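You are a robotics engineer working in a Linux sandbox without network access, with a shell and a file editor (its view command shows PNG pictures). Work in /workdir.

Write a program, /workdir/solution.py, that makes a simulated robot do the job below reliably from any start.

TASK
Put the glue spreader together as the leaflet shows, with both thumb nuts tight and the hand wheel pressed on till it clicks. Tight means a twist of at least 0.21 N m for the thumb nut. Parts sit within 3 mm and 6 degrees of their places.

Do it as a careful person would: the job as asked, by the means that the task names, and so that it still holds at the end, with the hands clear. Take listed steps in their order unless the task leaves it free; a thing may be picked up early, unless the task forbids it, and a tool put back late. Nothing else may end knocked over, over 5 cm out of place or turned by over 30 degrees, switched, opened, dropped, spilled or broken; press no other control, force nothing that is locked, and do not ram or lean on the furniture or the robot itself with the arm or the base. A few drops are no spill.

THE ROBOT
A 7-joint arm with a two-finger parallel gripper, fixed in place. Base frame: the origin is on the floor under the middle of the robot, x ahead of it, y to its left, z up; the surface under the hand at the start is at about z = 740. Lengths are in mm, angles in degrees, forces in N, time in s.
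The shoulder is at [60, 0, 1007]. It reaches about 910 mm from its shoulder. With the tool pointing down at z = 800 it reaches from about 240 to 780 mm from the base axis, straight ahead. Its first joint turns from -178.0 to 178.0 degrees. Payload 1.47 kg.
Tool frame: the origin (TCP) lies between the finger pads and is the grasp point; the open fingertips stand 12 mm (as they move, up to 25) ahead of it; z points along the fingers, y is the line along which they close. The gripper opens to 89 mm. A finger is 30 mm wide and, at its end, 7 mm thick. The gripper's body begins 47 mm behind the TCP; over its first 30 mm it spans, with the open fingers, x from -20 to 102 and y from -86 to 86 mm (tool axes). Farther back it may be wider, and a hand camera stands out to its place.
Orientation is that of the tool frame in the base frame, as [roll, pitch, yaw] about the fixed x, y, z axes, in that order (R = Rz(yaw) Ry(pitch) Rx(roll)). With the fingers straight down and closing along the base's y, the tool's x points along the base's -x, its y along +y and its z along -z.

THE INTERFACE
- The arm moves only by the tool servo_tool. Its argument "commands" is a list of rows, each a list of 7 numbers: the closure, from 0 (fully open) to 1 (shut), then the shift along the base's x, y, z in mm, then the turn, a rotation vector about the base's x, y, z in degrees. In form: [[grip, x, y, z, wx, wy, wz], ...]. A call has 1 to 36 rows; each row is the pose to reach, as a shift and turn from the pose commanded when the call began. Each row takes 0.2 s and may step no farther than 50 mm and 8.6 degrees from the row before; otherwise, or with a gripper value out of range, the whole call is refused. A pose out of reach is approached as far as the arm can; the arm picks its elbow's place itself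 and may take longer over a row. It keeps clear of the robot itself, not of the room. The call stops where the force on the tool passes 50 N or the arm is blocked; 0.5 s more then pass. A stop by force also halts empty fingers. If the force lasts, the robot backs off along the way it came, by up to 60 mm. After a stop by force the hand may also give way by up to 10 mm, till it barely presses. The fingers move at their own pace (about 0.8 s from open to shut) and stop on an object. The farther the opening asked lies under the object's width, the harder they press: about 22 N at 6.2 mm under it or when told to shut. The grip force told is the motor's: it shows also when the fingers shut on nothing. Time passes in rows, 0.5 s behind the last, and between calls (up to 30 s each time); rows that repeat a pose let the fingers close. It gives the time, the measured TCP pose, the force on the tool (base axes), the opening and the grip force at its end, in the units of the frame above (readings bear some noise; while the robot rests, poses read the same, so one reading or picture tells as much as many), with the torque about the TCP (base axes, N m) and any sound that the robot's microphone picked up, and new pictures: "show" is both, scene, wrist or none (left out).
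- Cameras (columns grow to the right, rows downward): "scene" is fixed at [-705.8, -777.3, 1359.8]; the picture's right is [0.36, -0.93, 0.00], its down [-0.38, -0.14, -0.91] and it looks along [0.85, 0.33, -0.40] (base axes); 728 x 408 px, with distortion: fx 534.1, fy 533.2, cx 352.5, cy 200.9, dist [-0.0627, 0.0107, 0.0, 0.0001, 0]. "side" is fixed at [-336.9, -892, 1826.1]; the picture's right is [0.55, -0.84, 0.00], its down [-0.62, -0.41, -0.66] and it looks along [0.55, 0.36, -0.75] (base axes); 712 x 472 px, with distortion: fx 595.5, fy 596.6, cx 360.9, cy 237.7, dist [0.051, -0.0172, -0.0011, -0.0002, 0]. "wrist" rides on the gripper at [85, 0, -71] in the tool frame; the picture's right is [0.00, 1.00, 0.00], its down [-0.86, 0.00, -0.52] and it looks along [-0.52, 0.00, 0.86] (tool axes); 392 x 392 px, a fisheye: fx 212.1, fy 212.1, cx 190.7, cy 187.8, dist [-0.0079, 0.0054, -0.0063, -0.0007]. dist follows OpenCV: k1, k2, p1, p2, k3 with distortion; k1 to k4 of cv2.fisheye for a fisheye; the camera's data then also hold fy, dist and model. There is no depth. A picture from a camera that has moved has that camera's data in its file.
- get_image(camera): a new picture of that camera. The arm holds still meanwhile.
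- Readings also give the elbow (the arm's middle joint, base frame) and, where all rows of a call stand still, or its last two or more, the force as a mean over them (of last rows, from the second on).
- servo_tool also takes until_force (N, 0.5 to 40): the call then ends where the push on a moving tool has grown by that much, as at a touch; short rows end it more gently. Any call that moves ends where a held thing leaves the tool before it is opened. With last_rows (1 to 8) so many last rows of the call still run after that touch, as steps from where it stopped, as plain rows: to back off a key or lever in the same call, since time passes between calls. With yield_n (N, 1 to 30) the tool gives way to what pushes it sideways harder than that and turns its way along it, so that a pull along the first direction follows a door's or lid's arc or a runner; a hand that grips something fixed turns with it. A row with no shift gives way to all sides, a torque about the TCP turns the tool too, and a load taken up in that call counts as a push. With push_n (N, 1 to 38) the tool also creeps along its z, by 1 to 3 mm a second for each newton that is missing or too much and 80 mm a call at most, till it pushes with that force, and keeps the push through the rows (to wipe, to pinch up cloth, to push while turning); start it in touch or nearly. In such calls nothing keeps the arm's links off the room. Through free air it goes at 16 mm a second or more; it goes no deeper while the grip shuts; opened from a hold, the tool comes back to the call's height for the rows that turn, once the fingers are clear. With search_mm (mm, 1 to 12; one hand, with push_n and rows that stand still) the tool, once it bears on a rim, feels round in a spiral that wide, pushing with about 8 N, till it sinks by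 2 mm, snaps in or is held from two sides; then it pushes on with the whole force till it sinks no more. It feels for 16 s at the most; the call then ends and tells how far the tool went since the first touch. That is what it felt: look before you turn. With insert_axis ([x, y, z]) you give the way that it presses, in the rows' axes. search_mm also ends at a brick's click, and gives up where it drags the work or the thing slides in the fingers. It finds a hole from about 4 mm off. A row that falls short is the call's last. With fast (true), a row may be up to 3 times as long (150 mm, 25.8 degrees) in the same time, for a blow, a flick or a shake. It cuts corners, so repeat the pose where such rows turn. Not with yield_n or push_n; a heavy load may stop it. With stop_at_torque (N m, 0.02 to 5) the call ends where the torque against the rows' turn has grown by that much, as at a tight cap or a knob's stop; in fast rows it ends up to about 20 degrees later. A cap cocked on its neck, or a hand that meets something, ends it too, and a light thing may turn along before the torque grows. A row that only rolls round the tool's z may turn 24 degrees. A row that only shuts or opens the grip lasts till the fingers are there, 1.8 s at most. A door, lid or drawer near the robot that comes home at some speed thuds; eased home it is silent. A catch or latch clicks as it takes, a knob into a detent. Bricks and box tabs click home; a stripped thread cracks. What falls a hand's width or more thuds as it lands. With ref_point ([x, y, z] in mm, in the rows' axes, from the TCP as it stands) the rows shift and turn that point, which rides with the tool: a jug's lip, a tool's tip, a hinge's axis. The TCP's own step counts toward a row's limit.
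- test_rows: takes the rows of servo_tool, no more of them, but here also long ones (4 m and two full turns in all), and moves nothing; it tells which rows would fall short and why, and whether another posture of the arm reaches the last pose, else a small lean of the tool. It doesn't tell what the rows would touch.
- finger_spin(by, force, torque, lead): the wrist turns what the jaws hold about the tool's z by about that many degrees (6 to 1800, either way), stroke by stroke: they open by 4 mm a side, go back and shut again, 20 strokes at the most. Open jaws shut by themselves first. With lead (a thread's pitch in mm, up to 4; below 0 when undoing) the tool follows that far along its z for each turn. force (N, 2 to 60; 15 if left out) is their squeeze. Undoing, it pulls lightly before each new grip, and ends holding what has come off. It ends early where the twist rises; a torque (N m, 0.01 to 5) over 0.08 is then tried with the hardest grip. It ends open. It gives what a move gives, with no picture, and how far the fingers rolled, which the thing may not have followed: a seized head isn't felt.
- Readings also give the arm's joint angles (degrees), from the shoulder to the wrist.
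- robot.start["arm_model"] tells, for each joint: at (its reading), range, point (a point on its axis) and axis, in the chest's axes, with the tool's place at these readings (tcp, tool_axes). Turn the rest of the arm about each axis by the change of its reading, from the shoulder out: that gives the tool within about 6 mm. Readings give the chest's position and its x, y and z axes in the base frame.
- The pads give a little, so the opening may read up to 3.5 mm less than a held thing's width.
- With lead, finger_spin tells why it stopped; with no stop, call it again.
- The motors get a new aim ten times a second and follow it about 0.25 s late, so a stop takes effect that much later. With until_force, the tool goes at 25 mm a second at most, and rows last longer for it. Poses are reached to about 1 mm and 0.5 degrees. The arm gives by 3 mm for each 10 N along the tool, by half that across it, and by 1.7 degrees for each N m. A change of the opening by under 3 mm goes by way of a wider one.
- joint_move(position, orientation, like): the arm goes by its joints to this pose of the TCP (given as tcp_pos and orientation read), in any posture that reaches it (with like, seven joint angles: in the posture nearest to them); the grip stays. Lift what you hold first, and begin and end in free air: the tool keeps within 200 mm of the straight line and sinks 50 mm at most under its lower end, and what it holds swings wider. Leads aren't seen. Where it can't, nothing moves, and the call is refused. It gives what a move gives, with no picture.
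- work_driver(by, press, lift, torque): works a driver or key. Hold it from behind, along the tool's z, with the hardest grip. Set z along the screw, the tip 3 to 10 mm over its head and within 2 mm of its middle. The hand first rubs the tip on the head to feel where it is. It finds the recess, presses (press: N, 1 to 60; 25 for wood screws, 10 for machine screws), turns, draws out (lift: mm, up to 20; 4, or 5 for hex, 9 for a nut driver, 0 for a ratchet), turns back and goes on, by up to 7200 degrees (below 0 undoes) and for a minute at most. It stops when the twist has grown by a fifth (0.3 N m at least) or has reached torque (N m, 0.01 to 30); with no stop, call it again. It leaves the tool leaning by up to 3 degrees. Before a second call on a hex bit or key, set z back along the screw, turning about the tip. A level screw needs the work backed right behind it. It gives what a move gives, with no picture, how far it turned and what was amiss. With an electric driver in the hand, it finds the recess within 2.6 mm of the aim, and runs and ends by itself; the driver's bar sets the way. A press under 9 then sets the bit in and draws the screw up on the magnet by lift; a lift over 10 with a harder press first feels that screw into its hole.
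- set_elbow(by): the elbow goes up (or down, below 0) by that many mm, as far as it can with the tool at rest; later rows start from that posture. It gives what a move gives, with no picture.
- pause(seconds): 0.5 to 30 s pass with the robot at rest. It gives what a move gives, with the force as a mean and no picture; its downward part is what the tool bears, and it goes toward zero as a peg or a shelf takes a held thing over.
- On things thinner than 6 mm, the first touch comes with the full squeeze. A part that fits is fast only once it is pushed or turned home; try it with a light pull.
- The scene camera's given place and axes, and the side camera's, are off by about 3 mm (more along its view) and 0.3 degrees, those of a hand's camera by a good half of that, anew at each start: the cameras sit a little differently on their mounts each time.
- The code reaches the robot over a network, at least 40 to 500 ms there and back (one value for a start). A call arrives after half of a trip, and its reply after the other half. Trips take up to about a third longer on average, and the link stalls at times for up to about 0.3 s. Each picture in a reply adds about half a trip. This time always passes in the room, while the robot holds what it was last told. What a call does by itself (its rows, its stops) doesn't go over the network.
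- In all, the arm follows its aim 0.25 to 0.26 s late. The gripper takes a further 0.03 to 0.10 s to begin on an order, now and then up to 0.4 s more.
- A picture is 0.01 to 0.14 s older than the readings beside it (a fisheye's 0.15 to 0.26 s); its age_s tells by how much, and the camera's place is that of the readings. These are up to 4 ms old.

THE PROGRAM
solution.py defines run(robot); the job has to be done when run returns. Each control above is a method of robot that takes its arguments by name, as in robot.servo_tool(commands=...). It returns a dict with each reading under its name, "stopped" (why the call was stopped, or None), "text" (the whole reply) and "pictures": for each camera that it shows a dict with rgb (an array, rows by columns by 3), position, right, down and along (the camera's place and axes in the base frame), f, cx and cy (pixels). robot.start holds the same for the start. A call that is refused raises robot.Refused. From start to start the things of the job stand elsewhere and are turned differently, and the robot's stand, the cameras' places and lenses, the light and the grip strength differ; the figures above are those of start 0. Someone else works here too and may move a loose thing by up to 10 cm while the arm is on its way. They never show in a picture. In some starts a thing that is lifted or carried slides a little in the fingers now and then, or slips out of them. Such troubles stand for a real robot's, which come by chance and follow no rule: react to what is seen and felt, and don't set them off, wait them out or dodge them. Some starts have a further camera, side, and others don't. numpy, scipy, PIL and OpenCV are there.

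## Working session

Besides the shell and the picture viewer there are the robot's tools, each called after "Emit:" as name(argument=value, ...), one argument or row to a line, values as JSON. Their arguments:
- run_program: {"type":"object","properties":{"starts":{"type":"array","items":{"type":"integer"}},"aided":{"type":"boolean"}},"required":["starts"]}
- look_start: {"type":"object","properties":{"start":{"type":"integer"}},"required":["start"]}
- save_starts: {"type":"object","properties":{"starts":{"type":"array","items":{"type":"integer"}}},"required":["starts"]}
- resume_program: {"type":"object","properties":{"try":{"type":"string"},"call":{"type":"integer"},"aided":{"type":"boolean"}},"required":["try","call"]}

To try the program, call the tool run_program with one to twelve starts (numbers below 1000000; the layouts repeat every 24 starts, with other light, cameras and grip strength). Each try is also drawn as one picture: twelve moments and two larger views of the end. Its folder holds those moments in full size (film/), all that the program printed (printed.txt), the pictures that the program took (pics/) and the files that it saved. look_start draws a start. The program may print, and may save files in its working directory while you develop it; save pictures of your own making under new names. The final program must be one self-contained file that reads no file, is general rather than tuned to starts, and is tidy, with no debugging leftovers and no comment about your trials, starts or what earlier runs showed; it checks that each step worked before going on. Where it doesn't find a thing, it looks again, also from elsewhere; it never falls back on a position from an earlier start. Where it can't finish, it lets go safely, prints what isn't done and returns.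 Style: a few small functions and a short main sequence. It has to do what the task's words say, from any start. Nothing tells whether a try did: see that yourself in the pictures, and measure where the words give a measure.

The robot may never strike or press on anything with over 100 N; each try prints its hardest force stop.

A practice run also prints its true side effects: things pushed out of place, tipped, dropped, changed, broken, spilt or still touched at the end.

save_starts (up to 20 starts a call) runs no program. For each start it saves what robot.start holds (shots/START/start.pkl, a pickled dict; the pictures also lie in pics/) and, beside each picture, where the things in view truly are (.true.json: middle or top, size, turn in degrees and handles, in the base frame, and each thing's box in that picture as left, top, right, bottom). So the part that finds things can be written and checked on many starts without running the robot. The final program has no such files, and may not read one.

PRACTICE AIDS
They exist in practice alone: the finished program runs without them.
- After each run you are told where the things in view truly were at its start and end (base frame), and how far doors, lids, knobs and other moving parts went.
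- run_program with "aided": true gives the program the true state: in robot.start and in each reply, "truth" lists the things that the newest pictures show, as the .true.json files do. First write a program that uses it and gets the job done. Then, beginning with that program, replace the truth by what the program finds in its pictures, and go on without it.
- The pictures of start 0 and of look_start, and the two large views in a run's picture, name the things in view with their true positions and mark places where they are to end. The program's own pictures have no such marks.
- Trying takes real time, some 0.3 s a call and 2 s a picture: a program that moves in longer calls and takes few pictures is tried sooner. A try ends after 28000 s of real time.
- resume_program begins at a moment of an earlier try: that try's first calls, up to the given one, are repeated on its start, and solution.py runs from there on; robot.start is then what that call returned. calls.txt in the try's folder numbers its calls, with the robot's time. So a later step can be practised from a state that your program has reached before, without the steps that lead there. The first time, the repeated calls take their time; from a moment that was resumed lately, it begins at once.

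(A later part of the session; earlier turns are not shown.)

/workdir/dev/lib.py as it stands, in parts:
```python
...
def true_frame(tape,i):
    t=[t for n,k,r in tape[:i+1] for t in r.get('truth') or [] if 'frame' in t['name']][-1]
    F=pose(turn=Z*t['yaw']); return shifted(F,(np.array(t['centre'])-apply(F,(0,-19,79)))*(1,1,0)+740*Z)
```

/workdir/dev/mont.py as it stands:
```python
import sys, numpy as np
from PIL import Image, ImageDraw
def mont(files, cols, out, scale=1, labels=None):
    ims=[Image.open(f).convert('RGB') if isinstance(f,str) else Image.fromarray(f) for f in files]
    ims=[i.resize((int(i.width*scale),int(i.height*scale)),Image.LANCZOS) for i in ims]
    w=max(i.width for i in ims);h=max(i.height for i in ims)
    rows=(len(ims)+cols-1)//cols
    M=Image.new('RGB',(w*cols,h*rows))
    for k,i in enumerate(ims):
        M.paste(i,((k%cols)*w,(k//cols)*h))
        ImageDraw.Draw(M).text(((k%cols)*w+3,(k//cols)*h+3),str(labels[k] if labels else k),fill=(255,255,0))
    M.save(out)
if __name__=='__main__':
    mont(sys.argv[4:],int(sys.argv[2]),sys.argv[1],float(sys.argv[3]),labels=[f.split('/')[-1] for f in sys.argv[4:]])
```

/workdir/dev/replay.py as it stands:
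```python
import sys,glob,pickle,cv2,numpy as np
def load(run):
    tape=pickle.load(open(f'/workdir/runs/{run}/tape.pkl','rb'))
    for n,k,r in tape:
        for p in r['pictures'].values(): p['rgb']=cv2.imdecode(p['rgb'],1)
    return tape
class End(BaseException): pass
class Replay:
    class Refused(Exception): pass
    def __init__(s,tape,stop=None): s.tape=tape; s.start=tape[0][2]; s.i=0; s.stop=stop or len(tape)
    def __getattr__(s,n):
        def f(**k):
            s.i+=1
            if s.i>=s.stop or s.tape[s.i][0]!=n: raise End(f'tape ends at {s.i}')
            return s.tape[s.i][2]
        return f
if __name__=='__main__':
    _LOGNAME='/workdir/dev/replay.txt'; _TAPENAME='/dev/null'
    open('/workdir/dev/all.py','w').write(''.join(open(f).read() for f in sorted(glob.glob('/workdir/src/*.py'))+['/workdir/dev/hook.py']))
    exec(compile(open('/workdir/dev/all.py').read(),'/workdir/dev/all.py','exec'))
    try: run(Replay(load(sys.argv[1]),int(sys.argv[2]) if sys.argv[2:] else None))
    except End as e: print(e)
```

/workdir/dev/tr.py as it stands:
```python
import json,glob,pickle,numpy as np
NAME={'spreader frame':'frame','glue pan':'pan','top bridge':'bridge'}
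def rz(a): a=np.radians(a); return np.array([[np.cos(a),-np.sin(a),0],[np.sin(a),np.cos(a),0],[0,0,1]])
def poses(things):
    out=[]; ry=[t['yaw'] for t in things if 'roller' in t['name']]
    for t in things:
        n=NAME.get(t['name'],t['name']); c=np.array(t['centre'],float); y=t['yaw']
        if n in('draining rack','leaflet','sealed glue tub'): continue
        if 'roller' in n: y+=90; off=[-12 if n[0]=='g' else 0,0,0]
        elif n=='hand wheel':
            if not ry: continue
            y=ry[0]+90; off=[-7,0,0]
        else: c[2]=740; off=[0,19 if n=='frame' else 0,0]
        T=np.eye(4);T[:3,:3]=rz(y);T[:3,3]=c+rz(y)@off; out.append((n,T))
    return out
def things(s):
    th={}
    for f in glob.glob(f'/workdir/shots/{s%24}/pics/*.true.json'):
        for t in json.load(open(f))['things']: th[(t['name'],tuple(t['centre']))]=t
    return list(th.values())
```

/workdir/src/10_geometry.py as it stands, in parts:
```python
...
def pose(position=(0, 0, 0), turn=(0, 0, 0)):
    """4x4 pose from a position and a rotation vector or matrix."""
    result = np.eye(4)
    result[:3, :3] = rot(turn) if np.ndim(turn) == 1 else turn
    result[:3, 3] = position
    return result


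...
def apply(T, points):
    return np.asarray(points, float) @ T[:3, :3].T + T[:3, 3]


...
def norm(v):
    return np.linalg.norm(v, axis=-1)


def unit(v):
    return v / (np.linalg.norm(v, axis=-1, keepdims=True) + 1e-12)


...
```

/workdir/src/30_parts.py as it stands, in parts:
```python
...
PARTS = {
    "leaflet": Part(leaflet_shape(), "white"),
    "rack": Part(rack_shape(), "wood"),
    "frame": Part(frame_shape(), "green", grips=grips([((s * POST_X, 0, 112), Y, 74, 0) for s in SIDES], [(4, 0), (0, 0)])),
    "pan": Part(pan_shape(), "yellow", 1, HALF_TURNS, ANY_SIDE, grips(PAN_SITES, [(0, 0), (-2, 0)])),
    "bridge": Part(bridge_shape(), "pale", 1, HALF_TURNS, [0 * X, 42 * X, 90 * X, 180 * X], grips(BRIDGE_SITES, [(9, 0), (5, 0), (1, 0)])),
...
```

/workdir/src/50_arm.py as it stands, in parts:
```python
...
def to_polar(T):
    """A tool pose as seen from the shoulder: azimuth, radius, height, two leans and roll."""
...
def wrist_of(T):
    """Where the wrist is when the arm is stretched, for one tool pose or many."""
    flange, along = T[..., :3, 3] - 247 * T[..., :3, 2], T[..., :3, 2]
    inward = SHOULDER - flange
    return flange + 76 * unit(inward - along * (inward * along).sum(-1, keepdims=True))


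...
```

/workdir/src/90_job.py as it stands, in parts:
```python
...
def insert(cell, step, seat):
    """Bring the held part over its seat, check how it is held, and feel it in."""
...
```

```bash
cd /workdir && export OMP_NUM_THREADS=1 OPENBLAS_NUM_THREADS=1 && python - <<'E'
import sys; sys.path.insert(0,'/workdir/dev')
from replay import load
from mont import mont
tape=load('018_start28')
ids=[i for i,(n,k,r) in enumerate(tape) if n=='get_image']
print(ids)
sel=[63,67,152,155,159]+[i for i in ids if i>167][:3]
mont([tape[i][2]['pictures']['wrist']['rgb'] for i in sel],4,'/workdir/m.png',1.0,sel)
for i in (3,5,17,25,27,37,40,41,51,53,59,61,62,65,66,69,70,74,77):
    r=tape[i][2]; print(i,r['tcp_pos'],r['joint angles'],r['elbow'])
print(tape[70][2]['text'])
tape=load('018_start25')
for i in (0,3,5,17,19,25,27,33,37,47,49,55,57,62,67,69,90,134,202,203,204):
    r=tape[i][2]; print(i,r['tcp_pos'],r['joint angles'],r['elbow'])
print(tape[0][2]['arm_model'])
print(tape[203][2]['text'])
E
grep -A40 "#167" runs/018_start28/log.txt | sed 's/hardest.*//' | cut -c1-200
```

```text
[4, 6, 8, 10, 12, 14, 16, 18, 20, 22, 24, 26, 28, 31, 35, 42, 44, 46, 48, 50, 52, 54, 56, 58, 60, 63, 67, 79, 81, 83, 85, 87, 89, 91, 93, 95, 97, 100, 104, 116, 118, 120, 122, 124, 126, 128, 130, 132, 134, 137, 141, 145, 149, 152, 155, 159, 171, 174, 185, 187, 189, 191, 193, 195, 197, 199, 201, 203, 206, 209, 220, 222, 224, 226, 228, 230, 232, 234, 236, 238, 241, 244]
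3 [371.9, 296.3, 1029.9] [-3.4, -33.9, 39.9, 137.0, 31.6, 51.3, -24.1] [-66.4, 42.5, 1273.4]
5 [486.2, 62.4, 1029.9] [-24.8, -28.9, 28.9, 137.6, 21.2, 47.7, -16.3] [-22.6, 65.4, 1286.4]
17 [490.1, 358.8, 1020.2] [-16.6, -8.3, 55.9, 127.7, 16.0, 22.7, -11.7] [60.0, 45.9, 1301.3]
25 [402.9, 24.2, 949.7] [-60.0, -43.5, 54.2, 140.5, 35.8, 72.2, 98.8] [7.9, 175.3, 1241.9]
27 [420.4, 460.1, 950.7] [-94.8, -28.8, 137.4, 89.0, 20.4, 70.2, -50.1] [111.3, 172.7, 1243.3]
37 [482.4, 302.0, 974.8] [-93.1, -15.7, 123.1, 104.1, 13.9, 67.8, -35.8] [108.3, 103.1, 1278.2]
40 [409.9, 250.1, 1030.1] [-11.4, -34.0, 40.1, 137.0, 31.4, 51.2, -23.9] [-60.7, 58.6, 1270.2]
41 [457.6, -160.3, 1020.6] [-47.1, -22.3, 22.3, 132.9, 11.5, 53.6, -8.6] [28.2, 62.1, 1297.7]
51 [503.4, 343.9, 1020.2] [-20.8, -8.4, 58.0, 127.5, 16.2, 22.8, -11.8] [60.1, 48.5, 1302.1]
53 [402.8, 23.7, 950.4] [-11.3, -24.4, 14.0, 142.7, 6.6, 61.1, -135.9] [-8.1, 27.2, 1290.8]
59 [404.3, 23.6, 949.9] [-62.5, -45.5, 55.7, 140.0, 37.7, 73.6, 97.3] [12.1, 187.7, 1230.1]
61 [425.4, 345.7, 950.0] [-75.7, -16.7, 113.5, 110.3, 16.8, 64.0, -12.2] [81.7, 114.2, 1280.3]
62 [425.7, 346.1, 846.6] [-83.8, -26.8, 123.1, 117.3, 28.7, 51.3, -19.9] [85.6, 160.5, 1255.7]
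65 [361.8, 322.9, 969.3] [-79.4, 32.2, 137.1, 151.7, -89.9, 45.8, -62.7] [115.6, -119.3, 1274.1]
66 [361.0, 323.9, 814.7] [-71.0, -8.0, 124.4, 147.7, -123.7, 24.7, -9.0] [77.2, 81.1, 1294.8]
69 [398.4, 283.4, 954.8] [-82.0, 48.0, 102.1, 154.9, -66.2, 8.2, 101.2] [140.1, -198.6, 1210.3]
70 [402.3, 283.0, 820.8] [-31.4, 29.0, 47.2, 158.2, -39.5, -33.2, 72.6] [230.7, -55.4, 1245.5]
74 [395.6, 257.8, 994.7] [-148.3, 6.3, 171.7, 121.9, -151.6, -39.0, 176.3] [77.4, 4.2, 1301.5]
77 [400.8, 262.1, 1030.1] [-7.6, -33.3, 38.7, 137.2, 30.1, 50.6, -23.0] [-61.2, 52.1, 1275.2]
t: 192.9
tcp_pos: [402.3, 283.0, 820.8]
orientation: [-130.6, 2.1, -25.2]
contact_force: [0.1, 0.3, -0.5]
ft_torque: [0.01, -0.04, 0.0]
width: 88.8
grip_force: 0.1
joint angles: [-31.4, 29.0, 47.2, 158.2, -39.5, -33.2, 72.6]
elbow: [230.7, -55.4, 1245.5]
joints allow a turn about the tool's z of: [230.0, -280.0]
the forearm leant on something, up to 53 N
chest position: [-0.0, 0.0, 1007.0]
chest axes: [[1.0, 0.0, 0.0], [0.0, 1.0, 0.0], [0.0, 0.0, 1.0]]
hardest press of base, trunk or arm so far: 53 N
stops so far: 1
stopped in row 32: the arm was blocked (forearm on something outside); the commanded pose is now the measured one
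0 [255.8, 368.8, 1096.2] [61.8, -11.6, 0.2, 108.1, 0.0, 83.5, -118.0] [55.1, -3.9, 1305.0]
3 [261.6, 380.1, 1029.8] [105.1, -32.4, -37.1, 137.4, -28.6, 49.7, 21.9] [123.4, -109.7, 1274.7]
5 [434.9, 209.1, 1028.8] [82.7, -37.6, -44.9, 136.7, -37.1, 53.8, 27.9] [75.5, -153.0, 1260.5]
17 [334.8, 487.8, 1019.4] [127.0, -11.2, -65.4, 127.5, -23.1, 23.6, 16.6] [118.3, 0.0, 1299.5]
19 [567.0, 261.0, 948.4] [154.6, -42.0, -107.5, 91.7, -41.0, 77.1, -104.9] [271.0, -42.9, 1214.8]
25 [566.6, 261.6, 950.2] [163.5, -30.5, -124.5, 92.9, -26.4, 70.7, 147.0] [240.1, -6.1, 1243.2]
27 [488.3, 214.5, 949.9] [128.4, -39.3, -86.3, 114.1, -41.1, 73.6, 27.2] [214.8, -110.5, 1235.2]
33 [443.6, 187.1, 865.9] [119.2, -40.9, -86.9, 131.9, -48.2, 60.8, 31.5] [198.9, -141.5, 1230.7]
37 [488.9, 4.2, 1020.1] [78.6, -50.4, -58.1, 129.1, -50.2, 73.4, 38.2] [65.2, -212.5, 1217.7]
47 [334.1, 487.8, 1021.9] [144.2, -27.3, -77.7, 124.6, -51.6, 33.7, 35.8] [192.0, -30.7, 1271.2]
49 [519.5, 233.0, 949.4] [139.2, -55.1, -85.4, 104.2, -55.0, 85.4, -93.2] [274.4, -117.7, 1180.1]
55 [520.3, 233.0, 950.0] [154.7, -16.8, -122.5, 107.5, -15.5, 64.2, 141.2] [179.4, -10.2, 1281.9]
57 [289.3, 434.0, 950.7] [167.7, -43.4, -87.2, 110.9, -44.9, 76.8, -10.4] [265.5, 6.6, 1223.2]
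62 [288.8, 429.3, 788.0] [175.3, -54.1, -105.5, 119.6, -62.7, 61.5, -2.2] [307.2, 31.6, 1168.3]
67 [473.7, 237.0, 973.4] [139.8, -70.5, -70.2, 109.2, -65.1, 100.9, -136.4] [296.8, -136.5, 1123.8]
69 [474.1, 237.7, 812.6] [137.7, -80.8, -86.7, 120.0, -80.9, 88.1, -133.3] [307.8, -154.7, 1056.2]
90 [475.1, 235.9, 973.3] [139.2, -68.9, -71.1, 109.1, -64.0, 99.6, -137.1] [294.5, -135.3, 1128.1]
134 [476.2, 238.9, 974.1] [138.3, -66.5, -72.2, 109.4, -62.4, 96.8, -137.7] [290.2, -138.4, 1137.6]
202 [478.0, 235.7, 973.6] [137.2, -63.6, -73.8, 109.2, -60.1, 94.7, -139.7] [282.7, -137.5, 1149.4]
203 [312.8, 460.3, 974.7] [175.2, -46.1, -90.1, 100.1, -46.5, 82.7, -16.5] [272.8, 36.3, 1210.8]
204 [312.2, 461.5, 975.5] [175.4, -45.8, -90.3, 99.9, -46.2, 82.5, -15.3] [274.0, 33.4, 1210.0]
{'at': [61.83, -11.59, 0.18, 108.06, 0.03, 83.53, -117.98], 'range': [[-175.0, 175.0], [-116.0, 118.0], [-175.0, 175.0], [-3.0, 181.0], [-175.0, 175.0], [-95.0, 178.0], [-175.0, 175.0]], 'point': [[60.0, 0.0, 0.0], [60.0, 0.0, 0.0], [32.2, -51.9, 287.0], [56.3, -6.5, 297.6], [220.1, 301.7, 336.0], [220.1, 301.7, 336.0], [255.8, 368.9, 239.0]], 'axis': [[0.0, 0.0, 1.0], [-0.8815, 0.4721, 0.0], [-0.0949, -0.1771, 0.9796], [-0.883, 0.4693, -0.0006], [0.4664, 0.8774, -0.1126], [-0.883, 0.4694, -0.0001], [0.0001, 0.0, -1.0]], 'slides': [False, False, False, False, False, False, False], 'tcp': [255.8, 368.9, 89.2], 'tool_axes': [[-1.0, 0.0002, -0.0001], [0.0002, 1.0, 0.0], [0.0001, 0.0, -1.0]]}
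t: 411.0
tcp_pos: [312.8, 460.3, 974.7]
orientation: [-180.0, -0.3, 109.0]
contact_force: [0.0, -0.5, -0.1]
ft_torque: [0.05, 0.01, 0.0]
width: 3.0
grip_force: 24.9
joint angles: [175.2, -46.1, -90.1, 100.1, -46.5, 82.7, -16.5]
elbow: [272.8, 36.3, 1210.8]
out of reach, approached as far as the arm can: row 18 (row 18: joint 1 at its end (1 is at the shoulder); short by 19.0 mm and 6.0 degrees)
joints allow a turn about the tool's z of: [190.0, -160.0]
chest position: [-0.0, 0.1, 1006.8]
chest axes: [[1.0, 0.0, 0.0], [0.0, 1.0, 0.0], [0.0, 0.0, 1.0]]
   #167 t=489 servo 12r g0.26 d[-26.5, -27.6, 22.6] {'until_force': 8} -> [335.7, 544.0, 835.4] F [-0.2, 0.1, 1.4] w 66.6 
  no plan[fetch]
>> park pan
  plan[park] tool [-21.23   0.    24.  ] z [ 1.  0. -0.] w 58 c0.0 [ 62. 665. 824.  -0.  -0. -17.] [ 62. 665. 824.  -0.  -0. -17.]
>> pick pan
   #168 t=491 servo 6r g0.26 d[0.4, 0.1, 115.5]  -> [335.6, 544.0, 950.8] F [0.4, 0.3, 0.0] w 66.6 
   #169 t=494 servo 11r g0.26 d[23.2, 10.6, -0.6]  -> [359.0, 555.0, 950.0] F [-0.7, 0.6, 0.8] w 66.6 
   #170 t=495 servo 1r g0.26 d[16.7, 31.0, -0.0]  -> [374.5, 585.3, 948.9] F [-0.5, -0.5, 0.1] w 66.6 
   #171 picture
  refit pan score 0.31 moved [ 0.   -0.93  0.87] -0.0 at [359.96 568.64 803.  ]
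   #172 t=496 servo 1r g0.21 d[0.0, 0.0, 0.0]  -> [375.0, 585.1, 949.2] F [-1.0, -0.8, 0.4] w 70.6 mean force: [-0.12, -0.02, 0.06] 
   #173 t=501 servo 20r g0.21 d[1.1, 0.5, -80.5] {'until_force': 8} -> [376.8, 586.1, 870.3] F [0.0, 0.3, 0.8] w 70.6 
   #174 picture
  refit pan score 0.30 moved [-0.    0.36 -2.58] 0.0 at [357.91 567.03 803.  ]
   #175 t=505 servo 13r g0.21 d[-1.7, -2.0, -45.2] {'until_force': 8} -> [375.4, 583.8, 824.0] F [-0.2, 0.1, 0.3] w 70.6 
   #176 t=507 servo 1r g1.00 d[0.0, 0.0, 0.0]  -> [375.0, 583.6, 824.1] F [-0.6, 0.8, 0.2] w 64.0 mean force: [0.02, -0.01, 0.03] 
!! TROUBLE the fingers did not close on the pan
>> get_clear
   #177 t=508 servo 1r g0.26 d[0.0, 0.0, 0.0]  -> [375.0, 583.6, 824.1] F [-0.3, -0.1, -0.6] w 65.6 mean force: [-0.16, -0.06, 0.19] 
   #178 t=511 servo 12r g0.26 d[0.1, -0.3, 44.9] {'until_force': 12} -> [374.1, 584.0, 869.1] F [-0.4, -1.0, -0.1] w 65.6 
   #179 t=516 servo 20r g0.26 d[-0.8, 0.4, 80.9] {'until_force': 12} -> [374.4, 583.7, 950.3] F [-0.2, -0.1, 0.1] w 65.6 
   #180 t=517 servo 1r g0.26 d[-15.4, -29.3, 0.2]  -> [357.2, 554.8, 949.3] F [-0.3, 1.1, 0.4] w 65.6 
   #181 t=520 servo 9r g0.26 d[-94.6, -176.1, 79.9]  -> [264.1, 379.3, 1031.0] F [0.3, 0.2, 1.0] w 65.6 
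   #182 t=521 servo 1r g0.00 d[0.0, 0.0, 0.0]  -> [264.2, 379.1, 1031.9] F [-0.3, -0.4, 0.7] w 88.8 mean force: [-0.25, -0.24, 0.23] 
   #183 t=526 joint   -> [264.3, 378.9, 1029.6] F [0.1, 0.2, 0.4] w 88.8 
>> survey
   #184 t=530 servo 19r g0.00 d[194.4, -540.4, -9.9]  -> [456.4, -161.8, 1019.6] F [-0.4, -0.8, 0.1] w 88.8 
   #185 picture
   #186 t=532 servo 7r g0.00 d[120.7, -48.9, 0.1]  -> [578.9, -212.1, 1020.4] F [0.3, -0.2, 0.2] w 88.8 
   #187 picture
   #188 t=536 servo 11r g0.00 d[35.8, 287.9, -0.1]  -> [613.1, 77.6, 1020.4] F [0.8, 0.5, -0.3] w 88.8 
   #189 picture
   #190 t=538 servo 7r g0.00 d[-128.5, -18.0, -0.1]  -> [486.5, 59.5, 1020.1] F [-0.7, -0.1, 0.1] w 88.8 
   #191 picture
   #192 t=540 servo 9r g0.00 d[-86.7, 205.0, -0.0]  -> [399.0, 264.0, 1019.3] F [0.1, -0.1, -0.5] w 88.8 
   #193 picture
   #194 t=543 servo 7r g0.00 d[102.6, 79.9, 0.1]  -> [503.2, 343.3, 1019.9] F [-0.2, -0.3, -0.1] w 88.8 
   #195 picture
  refit frame score 0.39 moved [-0.69 -0.25  0.  ] -0.1 at [404.56  23.69 740.  ]
   #196 t=548 servo 18r g0.00 d[-97.6, -320.2, -70.0]  -> [403.3, 24.2, 949.4] F [-0.3, -0.2, 0.0] w 88.8 
   #197 picture
```

View /workdir/m.png

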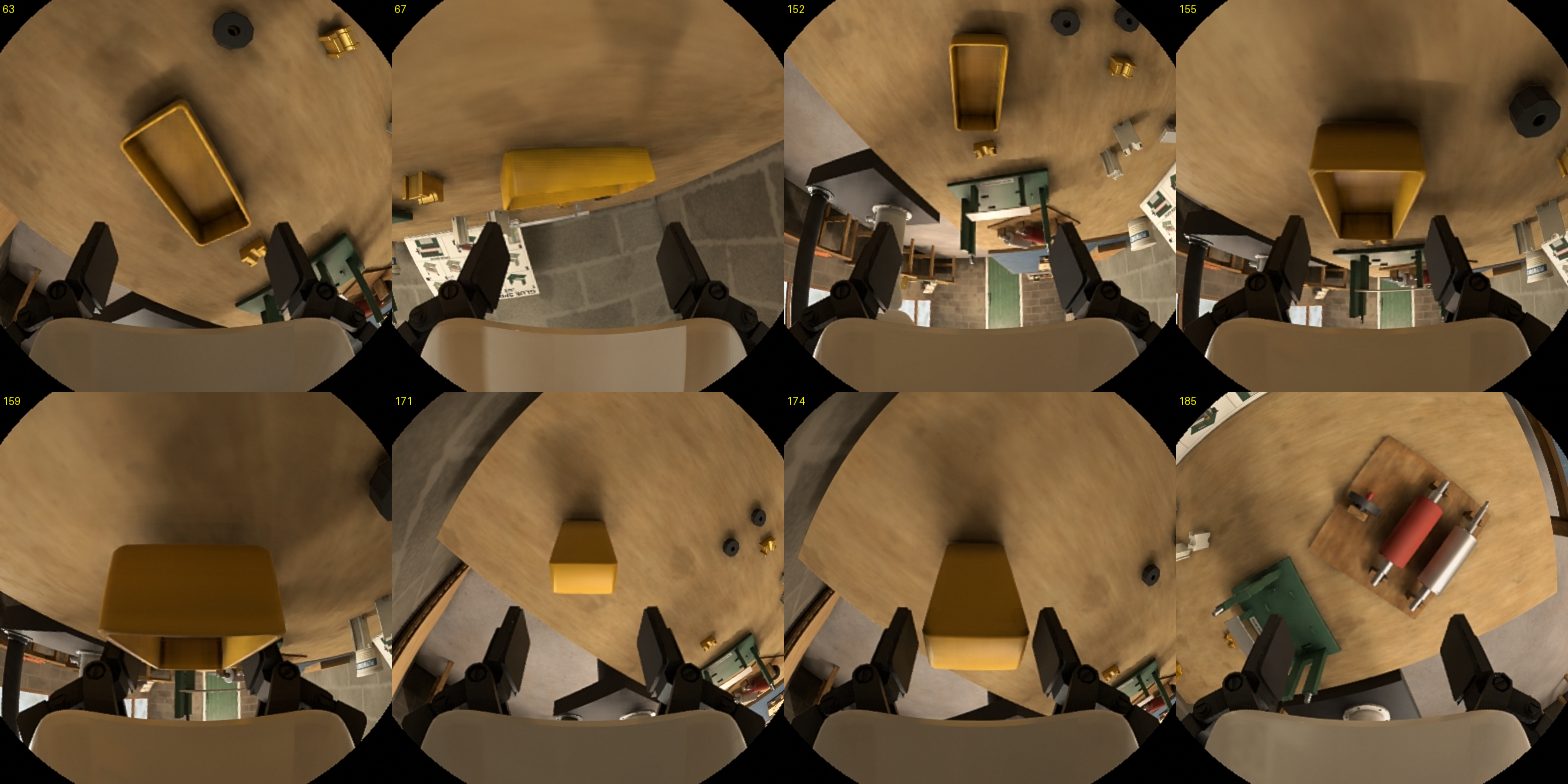

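```bash
cd /workdir && export OMP_NUM_THREADS=1 OPENBLAS_NUM_THREADS=1 && grep -c "out of reach" runs/*/log.txt | grep -v ":0"; grep -ho "out of reach.*" runs/01[2-8]*/log.txt | grep -o "(row[^;]*" | sed 's/(row [0-9]*: //' | sort | uniq -c; grep -l "leant" runs/*/log.txt; python - <<'E'
import sys,glob,pickle,numpy as np
np.set_printoptions(suppress=True,precision=0,linewidth=200)
for d in sorted(glob.glob('/workdir/runs/01[2-8]*')):
    try: tape=pickle.load(open(d+'/tape.pkl','rb'))
    except Exception: continue
    J=np.array([r['joint angles'] for n,k,r in tape if 'joint angles' in r]); E=np.array([r['elbow'] for n,k,r in tape if 'elbow' in r]); P=np.array([r['tcp_pos'] for n,k,r in tape if 'elbow' in r])
    az=np.degrees(np.arctan2(P[:,1],P[:,0]-60))
    print(d[-11:],J.min(0),J.max(0),'elbow z',E[:,2].min(),'az',az.min().round(),az.max().round())
E
```

```text
runs/018_start25/log.txt:10
runs/018_start28/log.txt:2
runs/018_start45/log.txt:1
     10 joint 1 at its end (1 is at the shoulder)
      1 joint 3, 5 at its end (1 is at the shoulder)
      2 joint 3, 7 at its end (1 is at the shoulder)
runs/018_start28/log.txt
013_start15 [ -63.  -33.  -25.   47.  -26.   21. -125.] [ 55.  52.  42. 137.  30.  85. 129.] elbow z 1146.7 az -68.0 55.0
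014_start15 [ -39.  -33.  -29.   43.  -25.   22. -125.] [ 55.  66.  43. 148.  41.  91. 160.] elbow z 1078.8 az -36.0 55.0
015_start24 [ -76.  -81. -148.   40.  -79.   19. -138.] [156.  72.   0. 148.  59.  99. 169.] elbow z 1039.3 az -100.0 -4.0
015_start26 [ -65.  -31.  -36.   77.  -15.   22. -159.] [ 53.  41.  44. 137.  25.  76. 130.] elbow z 1192.6 az -54.0 12.0
015_start27 [ -56.  -36.  -57.   58.  -40.   22. -150.] [ 84.  54.  69. 138.  31.  94. 135.] elbow z 1141.7 az -19.0 41.0
015_start28 [-122.  -53.    2.   44.  -58.   22. -164.] [ 42.  63. 143. 166.  50.  94.  99.] elbow z 1106.7 az -40.0 52.0
015_start29 [  16.  -48.  -68.   65.  -38.   22. -140.] [ 89.  48.   4. 155.  19.  87. 137.] elbow z 1170.4 az -12.0 48.0
015_start33 [ -46.  -57.  -70.   46.  -40.   14. -135.] [ 61.  61.   8. 180.  30.  87. 133.] elbow z 1108.4 az -82.0 49.0
015_start34 [ -62.  -33.    0.   42.  -44.   21. -142.] [ 37.  64.  98. 137.  30.  91. 125.] elbow z 1100.4 az -8.0 52.0
015_start37 [-132.  -62.   29.   56.    4.   23. -146.] [-14.  -9. 133. 138.  61.  98. 154.] elbow z 1126.2 az -22.0 53.0
015_start42 [-148.  -52.   20.   85.  -26.   22. -136.] [-16.  36. 134. 152.  40. 101. 142.] elbow z 1182.8 az -22.0 38.0
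015_start43 [ -38.  -33.    1.   75.  -21.   22. -127.] [ 55.  44.  44. 138.  30.  76. 131.] elbow z 1184.5 az -25.0 56.0
016_start24 [ -76.  -33.  -78.   39.  -30.   12. -139.] [ 34.  74.   5. 155.  57.  97. 165.] elbow z 1062.5 az -80.0 -4.0
017_start33 [ -64.  -46.  -70.   41.  -43.   21. -134.] [ 62.  65.  56. 173.  65.  90. 156.] elbow z 1084.7 az -49.0 53.0
018_start25 [  44.  -81. -124.   71.  -82.   24. -140.] [176. -11.  16. 138.  11. 103. 147.] elbow z 1050.3 az 1.0 62.0
018_start28 [-149.  -64.  -78.   56. -156.  -41. -136.] [117.  79. 173. 162.  38. 117. 176.] elbow z 1048.8 az -22.0 63.0
018_start32 [-156.  -61.  -26.   39. -116.  -16. -152.] [ 40.  69. 151. 154.  56.  95. 163.] elbow z 1083.5 az -33.0 60.0
018_start35 [ -47.  -48. -118.   38. -122.  -31. -131.] [115.  71.  39. 166. 112.  90. 150.] elbow z 1055.3 az -54.0 61.0
018_start36 [ -66.  -39.  -41.   41. -147.    3. -108.] [ 60.  78.  74. 155.  40. 102. 175.] elbow z 1022.6 az -23.0 62.0
018_start45 [ -53.  -54. -163.   38.  -32.  -89. -146.] [152.  75.   1. 176. 176. 107. 166.] elbow z 1033.5 az -61.0 21.0
```

```bash
cd /workdir && export OMP_NUM_THREADS=1 OPENBLAS_NUM_THREADS=1 && python - <<'E'
exec(open('/workdir/dev/lib.py').read())
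tape=load('018_start28'); am=tape[0][2]['arm_model']
def fk(q):
    T=np.eye(4); pts=[]
    for a,p,ax,v in zip(am['at'],am['point'],am['axis'],q):
        pts.append(apply(T,np.array(p))+[0,0,1007]); T=T@pose(p,unit(np.array(ax))*(v-a))@pose(-np.array(p))
    return np.array(pts),apply(T,np.array(am['tcp']))+[0,0,1007]
F=true_frame(tape,70)
for i in (66,70,107,165):
    r=tape[i][2]; T=pose(r['tcp_pos'],Rotation.from_euler('xyz',r['orientation'],True).as_matrix())
    pts,tcp=fk(r['joint angles']); print(i,r['joint angles'],to_polar(T)); print(pts[3:],tcp,wrist_of(T))
    c=apply(F,PARTS['frame'].shape.probes); print(norm(c-pts[5]).min(),norm(c-wrist_of(T)).min(),c[norm(c-pts[5]).argmin()])
tape=load('018_start45')
for i,(n,k,r) in enumerate(tape):
    if 'joint angles' in r and r['joint angles'][5]<10:
        T=pose(r['tcp_pos'],Rotation.from_euler('xyz',r['orientation'],True).as_matrix()); print(i,to_polar(T).round(),r['joint angles'])
E
python dev/sum.py 018
```

```text
66 [-71.0, -8.0, 124.4, 147.7, -123.7, 24.7, -9.0] [ 47.1  442.17 814.7  -22.79  43.78 136.4 ]
[[  78.13   80.34 1293.02]
 [ 237.97  245.9  1027.79]
 [ 237.97  245.9  1027.79]
 [ 254.29  285.77  912.36]] [361.38 323.82 814.77] [184.86 190.1  948.33]
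251.14050053947767 193.81393548254894 [306.23  56.63 877.5 ]
70 [-31.4, 29.0, 47.2, 158.2, -39.5, -33.2, 72.6] [ 39.58 444.14 820.8   22.45  44.04 -65.75]
[[ 227.92  -57.45 1245.96]
 [ 285.4    78.67  927.41]
 [ 285.4    78.67  927.41]
 [ 357.04  178.52  918.55]] [402.15 283.03 821.17] [257.52 114.38 952.68]
58.40090023038289 106.58312081125683 [306.23  56.63 877.5 ]
107 [-32.8, 29.3, 48.6, 158.4, -38.6, -32.8, 71.4] [ 39.48 444.28 822.2   22.44  44.15 -65.56]
[[ 227.28  -61.04 1245.51]
 [ 284.61   78.85  928.57]
 [ 284.61   78.85  928.57]
 [ 357.59  177.7   919.51]] [403.16 282.12 822.25] [257.57 113.95 953.56]
59.7463814562168 106.9500628282545 [306.23  56.63 877.5 ]
165 [15.6, 48.8, 54.4, 116.8, -142.3, 49.3, 123.5] [ 62.15 646.56 812.4  -17.93  57.36 -17.35]
[[ 280.28  105.75 1176.98]
 [ 269.83  390.41  971.64]
 [ 269.83  390.41  971.64]
 [ 270.03  479.85  886.9 ]] [362.19 571.39 812.29] [237.8  361.46 897.02]
319.25030088357363 274.52640893206564 [338.32 117.79 820.3 ]
783 [-52. 366. 816. -23.  44. 136.] [53.1, 44.3, -77.2, 175.3, 4.6, -29.4, -98.7]
794 [-53. 379. 951. -28.  53. -28.] [85.3, 48.8, -97.5, 168.3, 77.5, -8.6, -4.2]
796 [-53. 379. 951. -28.  53. -28.] [85.2, 48.9, -97.5, 168.3, 77.5, -8.5, -4.2]
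797 [-53. 379. 790. -28.  53. -28.] [29.4, 51.2, -40.8, 167.5, 41.0, -47.2, 51.2]
799 [-55. 413. 768. -26.  53. -26.] [19.4, 56.8, -40.9, 161.0, 34.0, -48.9, 53.2]
800 [-55. 413. 768. -26.  54. -27.] [19.5, 56.9, -40.8, 160.9, 34.2, -49.0, 53.3]
801 [-55. 413. 792. -26.  53. -27.] [22.2, 51.3, -44.9, 163.3, 33.7, -47.0, 49.4]
803 [-55. 413. 956. -26.  54. -26.] [75.9, 40.6, -101.8, 166.9, 51.2, -15.1, 11.3]
804 [ -9. 453. 957.  -6.  50.  -6.] [152.0, 18.0, -154.2, 164.0, 13.5, -17.6, 0.5]
805 [ -9. 452. 789.  -6.  50.  -6.] [145.5, -35.4, -146.0, 157.6, 21.2, -63.7, -19.1]
806 [ -9. 453. 788.  -6.  50.  -6.] [145.6, -35.9, -146.1, 157.3, 21.1, -63.8, -19.3]
807 [ -8. 453. 772.  -6.  50.  -7.] [146.2, -40.5, -147.2, 155.7, 20.1, -66.7, -20.2]
808 [ -8. 453. 772.  -6.  50.  -7.] [146.2, -40.5, -147.2, 155.7, 20.1, -66.7, -20.2]
809 [ -8. 418. 801.  -6.  50.  -7.] [143.5, -32.5, -142.1, 164.3, 22.9, -67.1, -17.6]
810 [ -8. 419. 953.  -6.  50.  -7.] [151.3, 26.4, -156.0, 170.8, -1.4, -16.5, 14.5]
811 [ -8. 412. 951.  -7.  60.  -7.] [140.7, 20.7, -141.8, 175.7, 6.2, -37.4, 12.2]
813 [ -8. 412. 951.  -7.  60.  -7.] [140.7, 20.6, -141.7, 175.7, 6.2, -37.5, 12.2]
814 [ -8. 412. 789.  -7.  60.  -7.] [145.0, -49.6, -147.7, 161.4, 13.0, -88.9, -20.5]
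816 [ -8. 450. 768.  -8.  60.  -8.] [145.7, -53.8, -148.5, 152.8, 13.3, -85.2, -22.4]
817 [ -8. 450. 767.  -8.  60.  -8.] [145.7, -53.8, -148.5, 152.8, 13.3, -85.2, -22.4]
818 [ -8. 449. 792.  -8.  59.  -8.] [144.6, -47.7, -146.0, 155.8, 16.0, -82.2, -21.5]
820 [ -8. 449. 957.  -8.  59.  -8.] [133.1, 13.9, -134.0, 168.1, 11.6, -36.7, 6.5]
821 [ -6. 459. 958.  -8.  50.  -9.] [140.1, 20.0, -140.9, 162.5, 6.0, -15.6, 11.7]
822 [ -6. 460. 792.  -8.  49.  -9.] [45.2, 37.9, -46.0, 158.6, -2.6, -52.6, 34.7]
823 [ -6. 460. 788.  -8.  49.  -9.] [44.7, 38.8, -45.4, 158.3, -2.5, -53.2, 35.1]
824 [ -6. 460. 772.  -8.  49.  -9.] [42.7, 43.1, -42.8, 156.8, -1.6, -55.8, 36.7]
825 [ -6. 460. 770.  -8.  50.  -9.] [42.8, 44.0, -42.4, 156.7, -0.9, -56.6, 36.9]
826 [ -5. 425. 799.  -9.  50. -10.] [50.5, 35.6, -47.8, 165.3, 0.5, -55.9, 33.9]
827 [ -5. 424. 953.  -9.  50. -10.] [71.4, -23.7, -49.3, 157.6, 74.8, -43.3, -57.9]
828 [ -5. 419. 951. -11.  59. -10.] [75.2, -18.6, -56.3, 167.9, 50.1, -53.5, -31.7]
830 [ -5. 419. 951. -11.  59. -10.] [75.2, -18.7, -56.3, 167.9, 50.1, -53.5, -31.8]
831 [ -5. 417. 790. -10.  59. -10.] [50.2, 52.8, -41.1, 164.0, 11.0, -73.7, 43.2]
833 [ -6. 455. 766. -10.  59. -10.] [45.5, 57.7, -39.9, 155.3, 9.9, -70.9, 43.7]
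834 [ -6. 455. 767. -10.  59.  -9.] [45.5, 57.6, -39.9, 155.4, 9.9, -70.9, 43.7]
835 [ -6. 455. 791. -10.  59.  -9.] [47.9, 52.4, -44.0, 158.1, 7.0, -68.6, 42.5]
837 [ -6. 455. 952.  -9.  59.  -9.] [119.3, 16.2, -118.1, 167.0, 9.8, -36.7, 12.3]
840 [ -36.  434.  813.   -4.   33. -168.] [97.8, -15.7, -118.6, 155.1, 55.3, -28.1, 119.4]
841 [ -36.  434.  813.   -4.   33. -168.] [97.8, -15.6, -118.5, 155.1, 55.3, -28.1, 119.4]
842 [ -36.  434.  813.   -4.   33. -168.] [97.8, -15.6, -118.5, 155.1, 55.3, -28.1, 119.4]
843 [ -36.  457.  812.   -4.   33. -168.] [104.6, -18.8, -124.4, 149.0, 61.2, -28.2, 112.5]
844 [ -36.  458.  812.   -4.   33. -168.] [105.0, -18.9, -124.7, 148.7, 61.7, -28.1, 112.1]
845 [ -36.  459.  813.   -4.   33. -169.] [105.4, -18.9, -125.0, 148.3, 62.2, -28.0, 111.6]
846 [ -36.  460.  813.   -4.   33. -169.] [105.5, -19.1, -125.1, 148.1, 62.3, -28.1, 111.5]
847 [ -35.  436.  850.   -4.   33. -169.] [104.5, -2.1, -122.2, 151.1, 76.8, -15.3, 105.3]
849 [ -35.  436.  850.   -4.   33. -169.] [104.4, -2.1, -122.2, 151.1, 76.9, -15.3, 105.3]
850 [ -35.  411.  887.   -5.   33. -169.] [118.1, 4.8, -142.7, 137.4, 152.7, -16.1, 24.5]
851 [ -35.  411.  956.   -5.   33. -169.] [127.9, 10.0, -158.6, 129.0, 172.8, -27.6, -0.4]
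852 [ -34.  428. 1017.   -3.   24.   31.] [131.0, 0.8, -162.9, 108.1, 175.7, -49.2, 154.0]
853 [ -34.  428. 1019.   -3.   23.   26.] [130.5, 0.6, -162.2, 107.5, 175.2, -49.9, 159.1]
854 [ -34.  428. 1019.   -3.   23.   26.] [130.6, 0.6, -162.2, 107.5, 175.2, -49.9, 159.1]
018_start25 draw_frame | pan 6 13 21 
    !! the pan does not go in set_down set_down set_down set_down set_down
018_start28 | pan <x-0.1 z1.4 r1> *thud 
    !! the pan slipped out of the fingers find_astray inspect 
    !! something is in the way find_astray inspect 
    !! something is in the way find_astray inspect 0.42/t180 | pan park set_down park 
    !! the fingers did not close on the pan | pan park 
    !! the fingers did not close on the pan | pan park 
    !! the fingers did not close on the pan
018_start32 draw_frame | pan <x-2.1 z4.0 r-0> 0 (.67 0.9) | bras <x0.3 z0.5 r2> <x-1.8 z1.1 r-2> 2 (.72 0.5) | bras <x0.1 z0.2 r2> 0 (.67 1.1) | groo 0 (.59 0.7) | tall <x0.3 z2.9 r-1> 1 (.77 0.9) | tall <x0.1 z1.1 r0> <x-0.2 z-1.4 r-0> 2 (.63 1.8) | rubb 0 (.60 0.7) | brid 
    !! the bridge slipped out of the fingers find_astray inspect 0.50/t0 draw_frame | brid 6 <x2.2 z5.3 r5> 13 <x2.3 z-1.2 r4> 21 
    !! the bridge does not go in set_down draw_frame | brid 0 (.89 0.7) | thum <x0.3 z0.4 r2> 1 T (.56 1.3) | thum 1 T (.56 0.5) | hand 
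    !! the hand wheel has shifted in the fingers set_down draw_frame | hand <x-1.0 z1.5 r-2> 0 *snap (.29 0.8)
018_start35 | pan park <x1.4 z2.4 r5> set_down 
    !! the pan slipped out of the fingers find_astray inspect 0.33/t0 | pan <x-2.0 z0.6 r-1> 2 (.77 0.7) | bras <x-0.9 z3.6 r2> 1 (.90 0.4) | bras 
    !! the brass bearing slipped out of the fingers find_astray inspect 0.45/t0 | bras 0 (.86 0.9) | groo 0 (.60 0.5) | tall 0 (.62 2.4) | tall 0 (.67 0.7) | rubb 0 (.74 0.9) | brid *thud 
    !! the bridge slipped out of the fingers 
    !! the arm was stopped: stopped in row 1: the held thing left  find_astray inspect 0.62/t0 | brid 0 (.83 0.6) | thum <x1.3 z-0.5 r2> 1 T (.57 0.4) | thum 1 T (.57 0.7) | hand <x1.0 z6.5 r-2> 0 *snap (.56 0.8)
018_start36 | pan <x0.6 z0.8 r3> <x-0.9 z0.4 r-2> 1 (.50 1.7) | bras <x-1.5 z0.5 r-0> 1 (.51 1.4) | bras park set_down 1 (.84 0.5) | groo <x-0.9 z-1.2 r2> 0 (.67 0.6) | tall 1 (.68 0.5) | tall 3 (.70 1.1) | rubb 0 (.68 0.9) | brid 0 (.73 0.8) | thum 1 T (.59 0.7) | thum 1 T (.58 0.5) | hand 0 *snap (.57 1.1)
018_start45 draw_frame | pan <x-2.1 z0.6 r-1> 6 <x0.6 z2.9 r2> 0 (.67 1.8) | bras <x-0.3 z1.1 r-0> 6 13 21 
    !! the brass bearing does not go in set_down | bras 0 (.62 0.9) | bras 0 (.86 0.9) | groo 6 6 (.59 1.5) | tall <x-3.1 z0.7 r-2> <x1.4 z3.3 r4> 10 11 (.78 0.9) | tall <x-1.3 z4.3 r2> 9 <x-4.7 z-0.3 r-4> 13 19 (.77 1.9) | rubb 1 (.66 1.6) | brid 0 (.88 0.7) | thum 1 T (.50 0.3) | thum 1 T (.55 0.6) | hand park set_down 
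    !! the hand wheel is not where it was find_astray inspect 0.39/t90 | hand <x-2.1 z2.1 r9> set_down <x-2.2 z2.5 r10> set_down <x0.1 z-0.3 r2> 0 *snap (.57 1.0)
```

```bash
cd /workdir && export OMP_NUM_THREADS=1 OPENBLAS_NUM_THREADS=1 && cat > dev/collect.py <<'E'
"""replay a run with its own solution.py, and keep every measure_held / check_seat / inspect situation"""
import sys,pickle; sys.path.insert(0,'/workdir/dev')
from replay import load,Replay,End
for name in sys.argv[1:]:
    G={'_LOGNAME':'/dev/null','_TAPENAME':'/dev/null'}
    exec(compile(open(f'/workdir/runs/{name}/solution.py').read(),'sol','exec'),G)
    rp=Replay(load(name)); out=[]
    def state(cell): return dict(i=rp.i,mount=cell.mount.copy(),tint=cell.bench_tint,things=[(t.name,t.pose.copy(),t.fitted,t is cell.held) for t in cell.things],grip=tuple(cell.grip) if cell.grip else None,tool=cell.arm.pose.copy(),bench=cell.bench)
    def wrap(fn):
        g=G[fn]
        def f(cell,*a):
            rec=dict(kind=fn,before=state(cell),args=[x.name if hasattr(x,'name') else x for x in a if isinstance(x,(str,G['np'].ndarray)) or hasattr(x,'name')]); out.append(rec)
            try: return g(cell,*a)
            finally: rec['after']=state(cell)
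        G[fn]=f
    for fn in('measure_held','check_seat','inspect','measure','grasp','feel_in'): wrap(fn)
    try: G['run'](rp)
    except End as e: print(e)
    print(name,rp.i,len(rp.tape),len(out),flush=True)
    pickle.dump(out,open(f'/workdir/runs/{name}/states.pkl','wb'))
E
(timeout 560 python dev/collect.py 018_start45 018_start36 018_start25 016_start24 &  timeout 560 python dev/collect.py 018_start32 018_start35 017_start33 018_start28; wait)
```

```text
Setback: the brass bearing does not go in.
Setback: the hand wheel is not where it was.
The glue spreader is put together.
018_start45 855 856 114
The glue spreader is put together.
018_start36 314 315 81
Setback: the bridge slipped out of the fingers.
Setback: the bridge does not go in.
Setback: the hand wheel has shifted in the fingers.
The glue spreader is put together.
018_start32 696 697 104
Setback: the pan does not go in.
tape ends at 215
018_start25 215 227 12
The glue spreader is put together.
016_start24 410 411 89
Setback: the pan slipped out of the fingers.
Setback: the brass bearing slipped out of the fingers.
Setback: the bridge slipped out of the fingers.
Setback: the arm was stopped: stopped in row 1: the held thing left the tool; the commanded pose is now the measured one.
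The glue spreader is put together.
018_start35 481 482 95
Setback: the thumb nut slipped out of the fingers.
The glue spreader is put together.
017_start33 356 357 86
```

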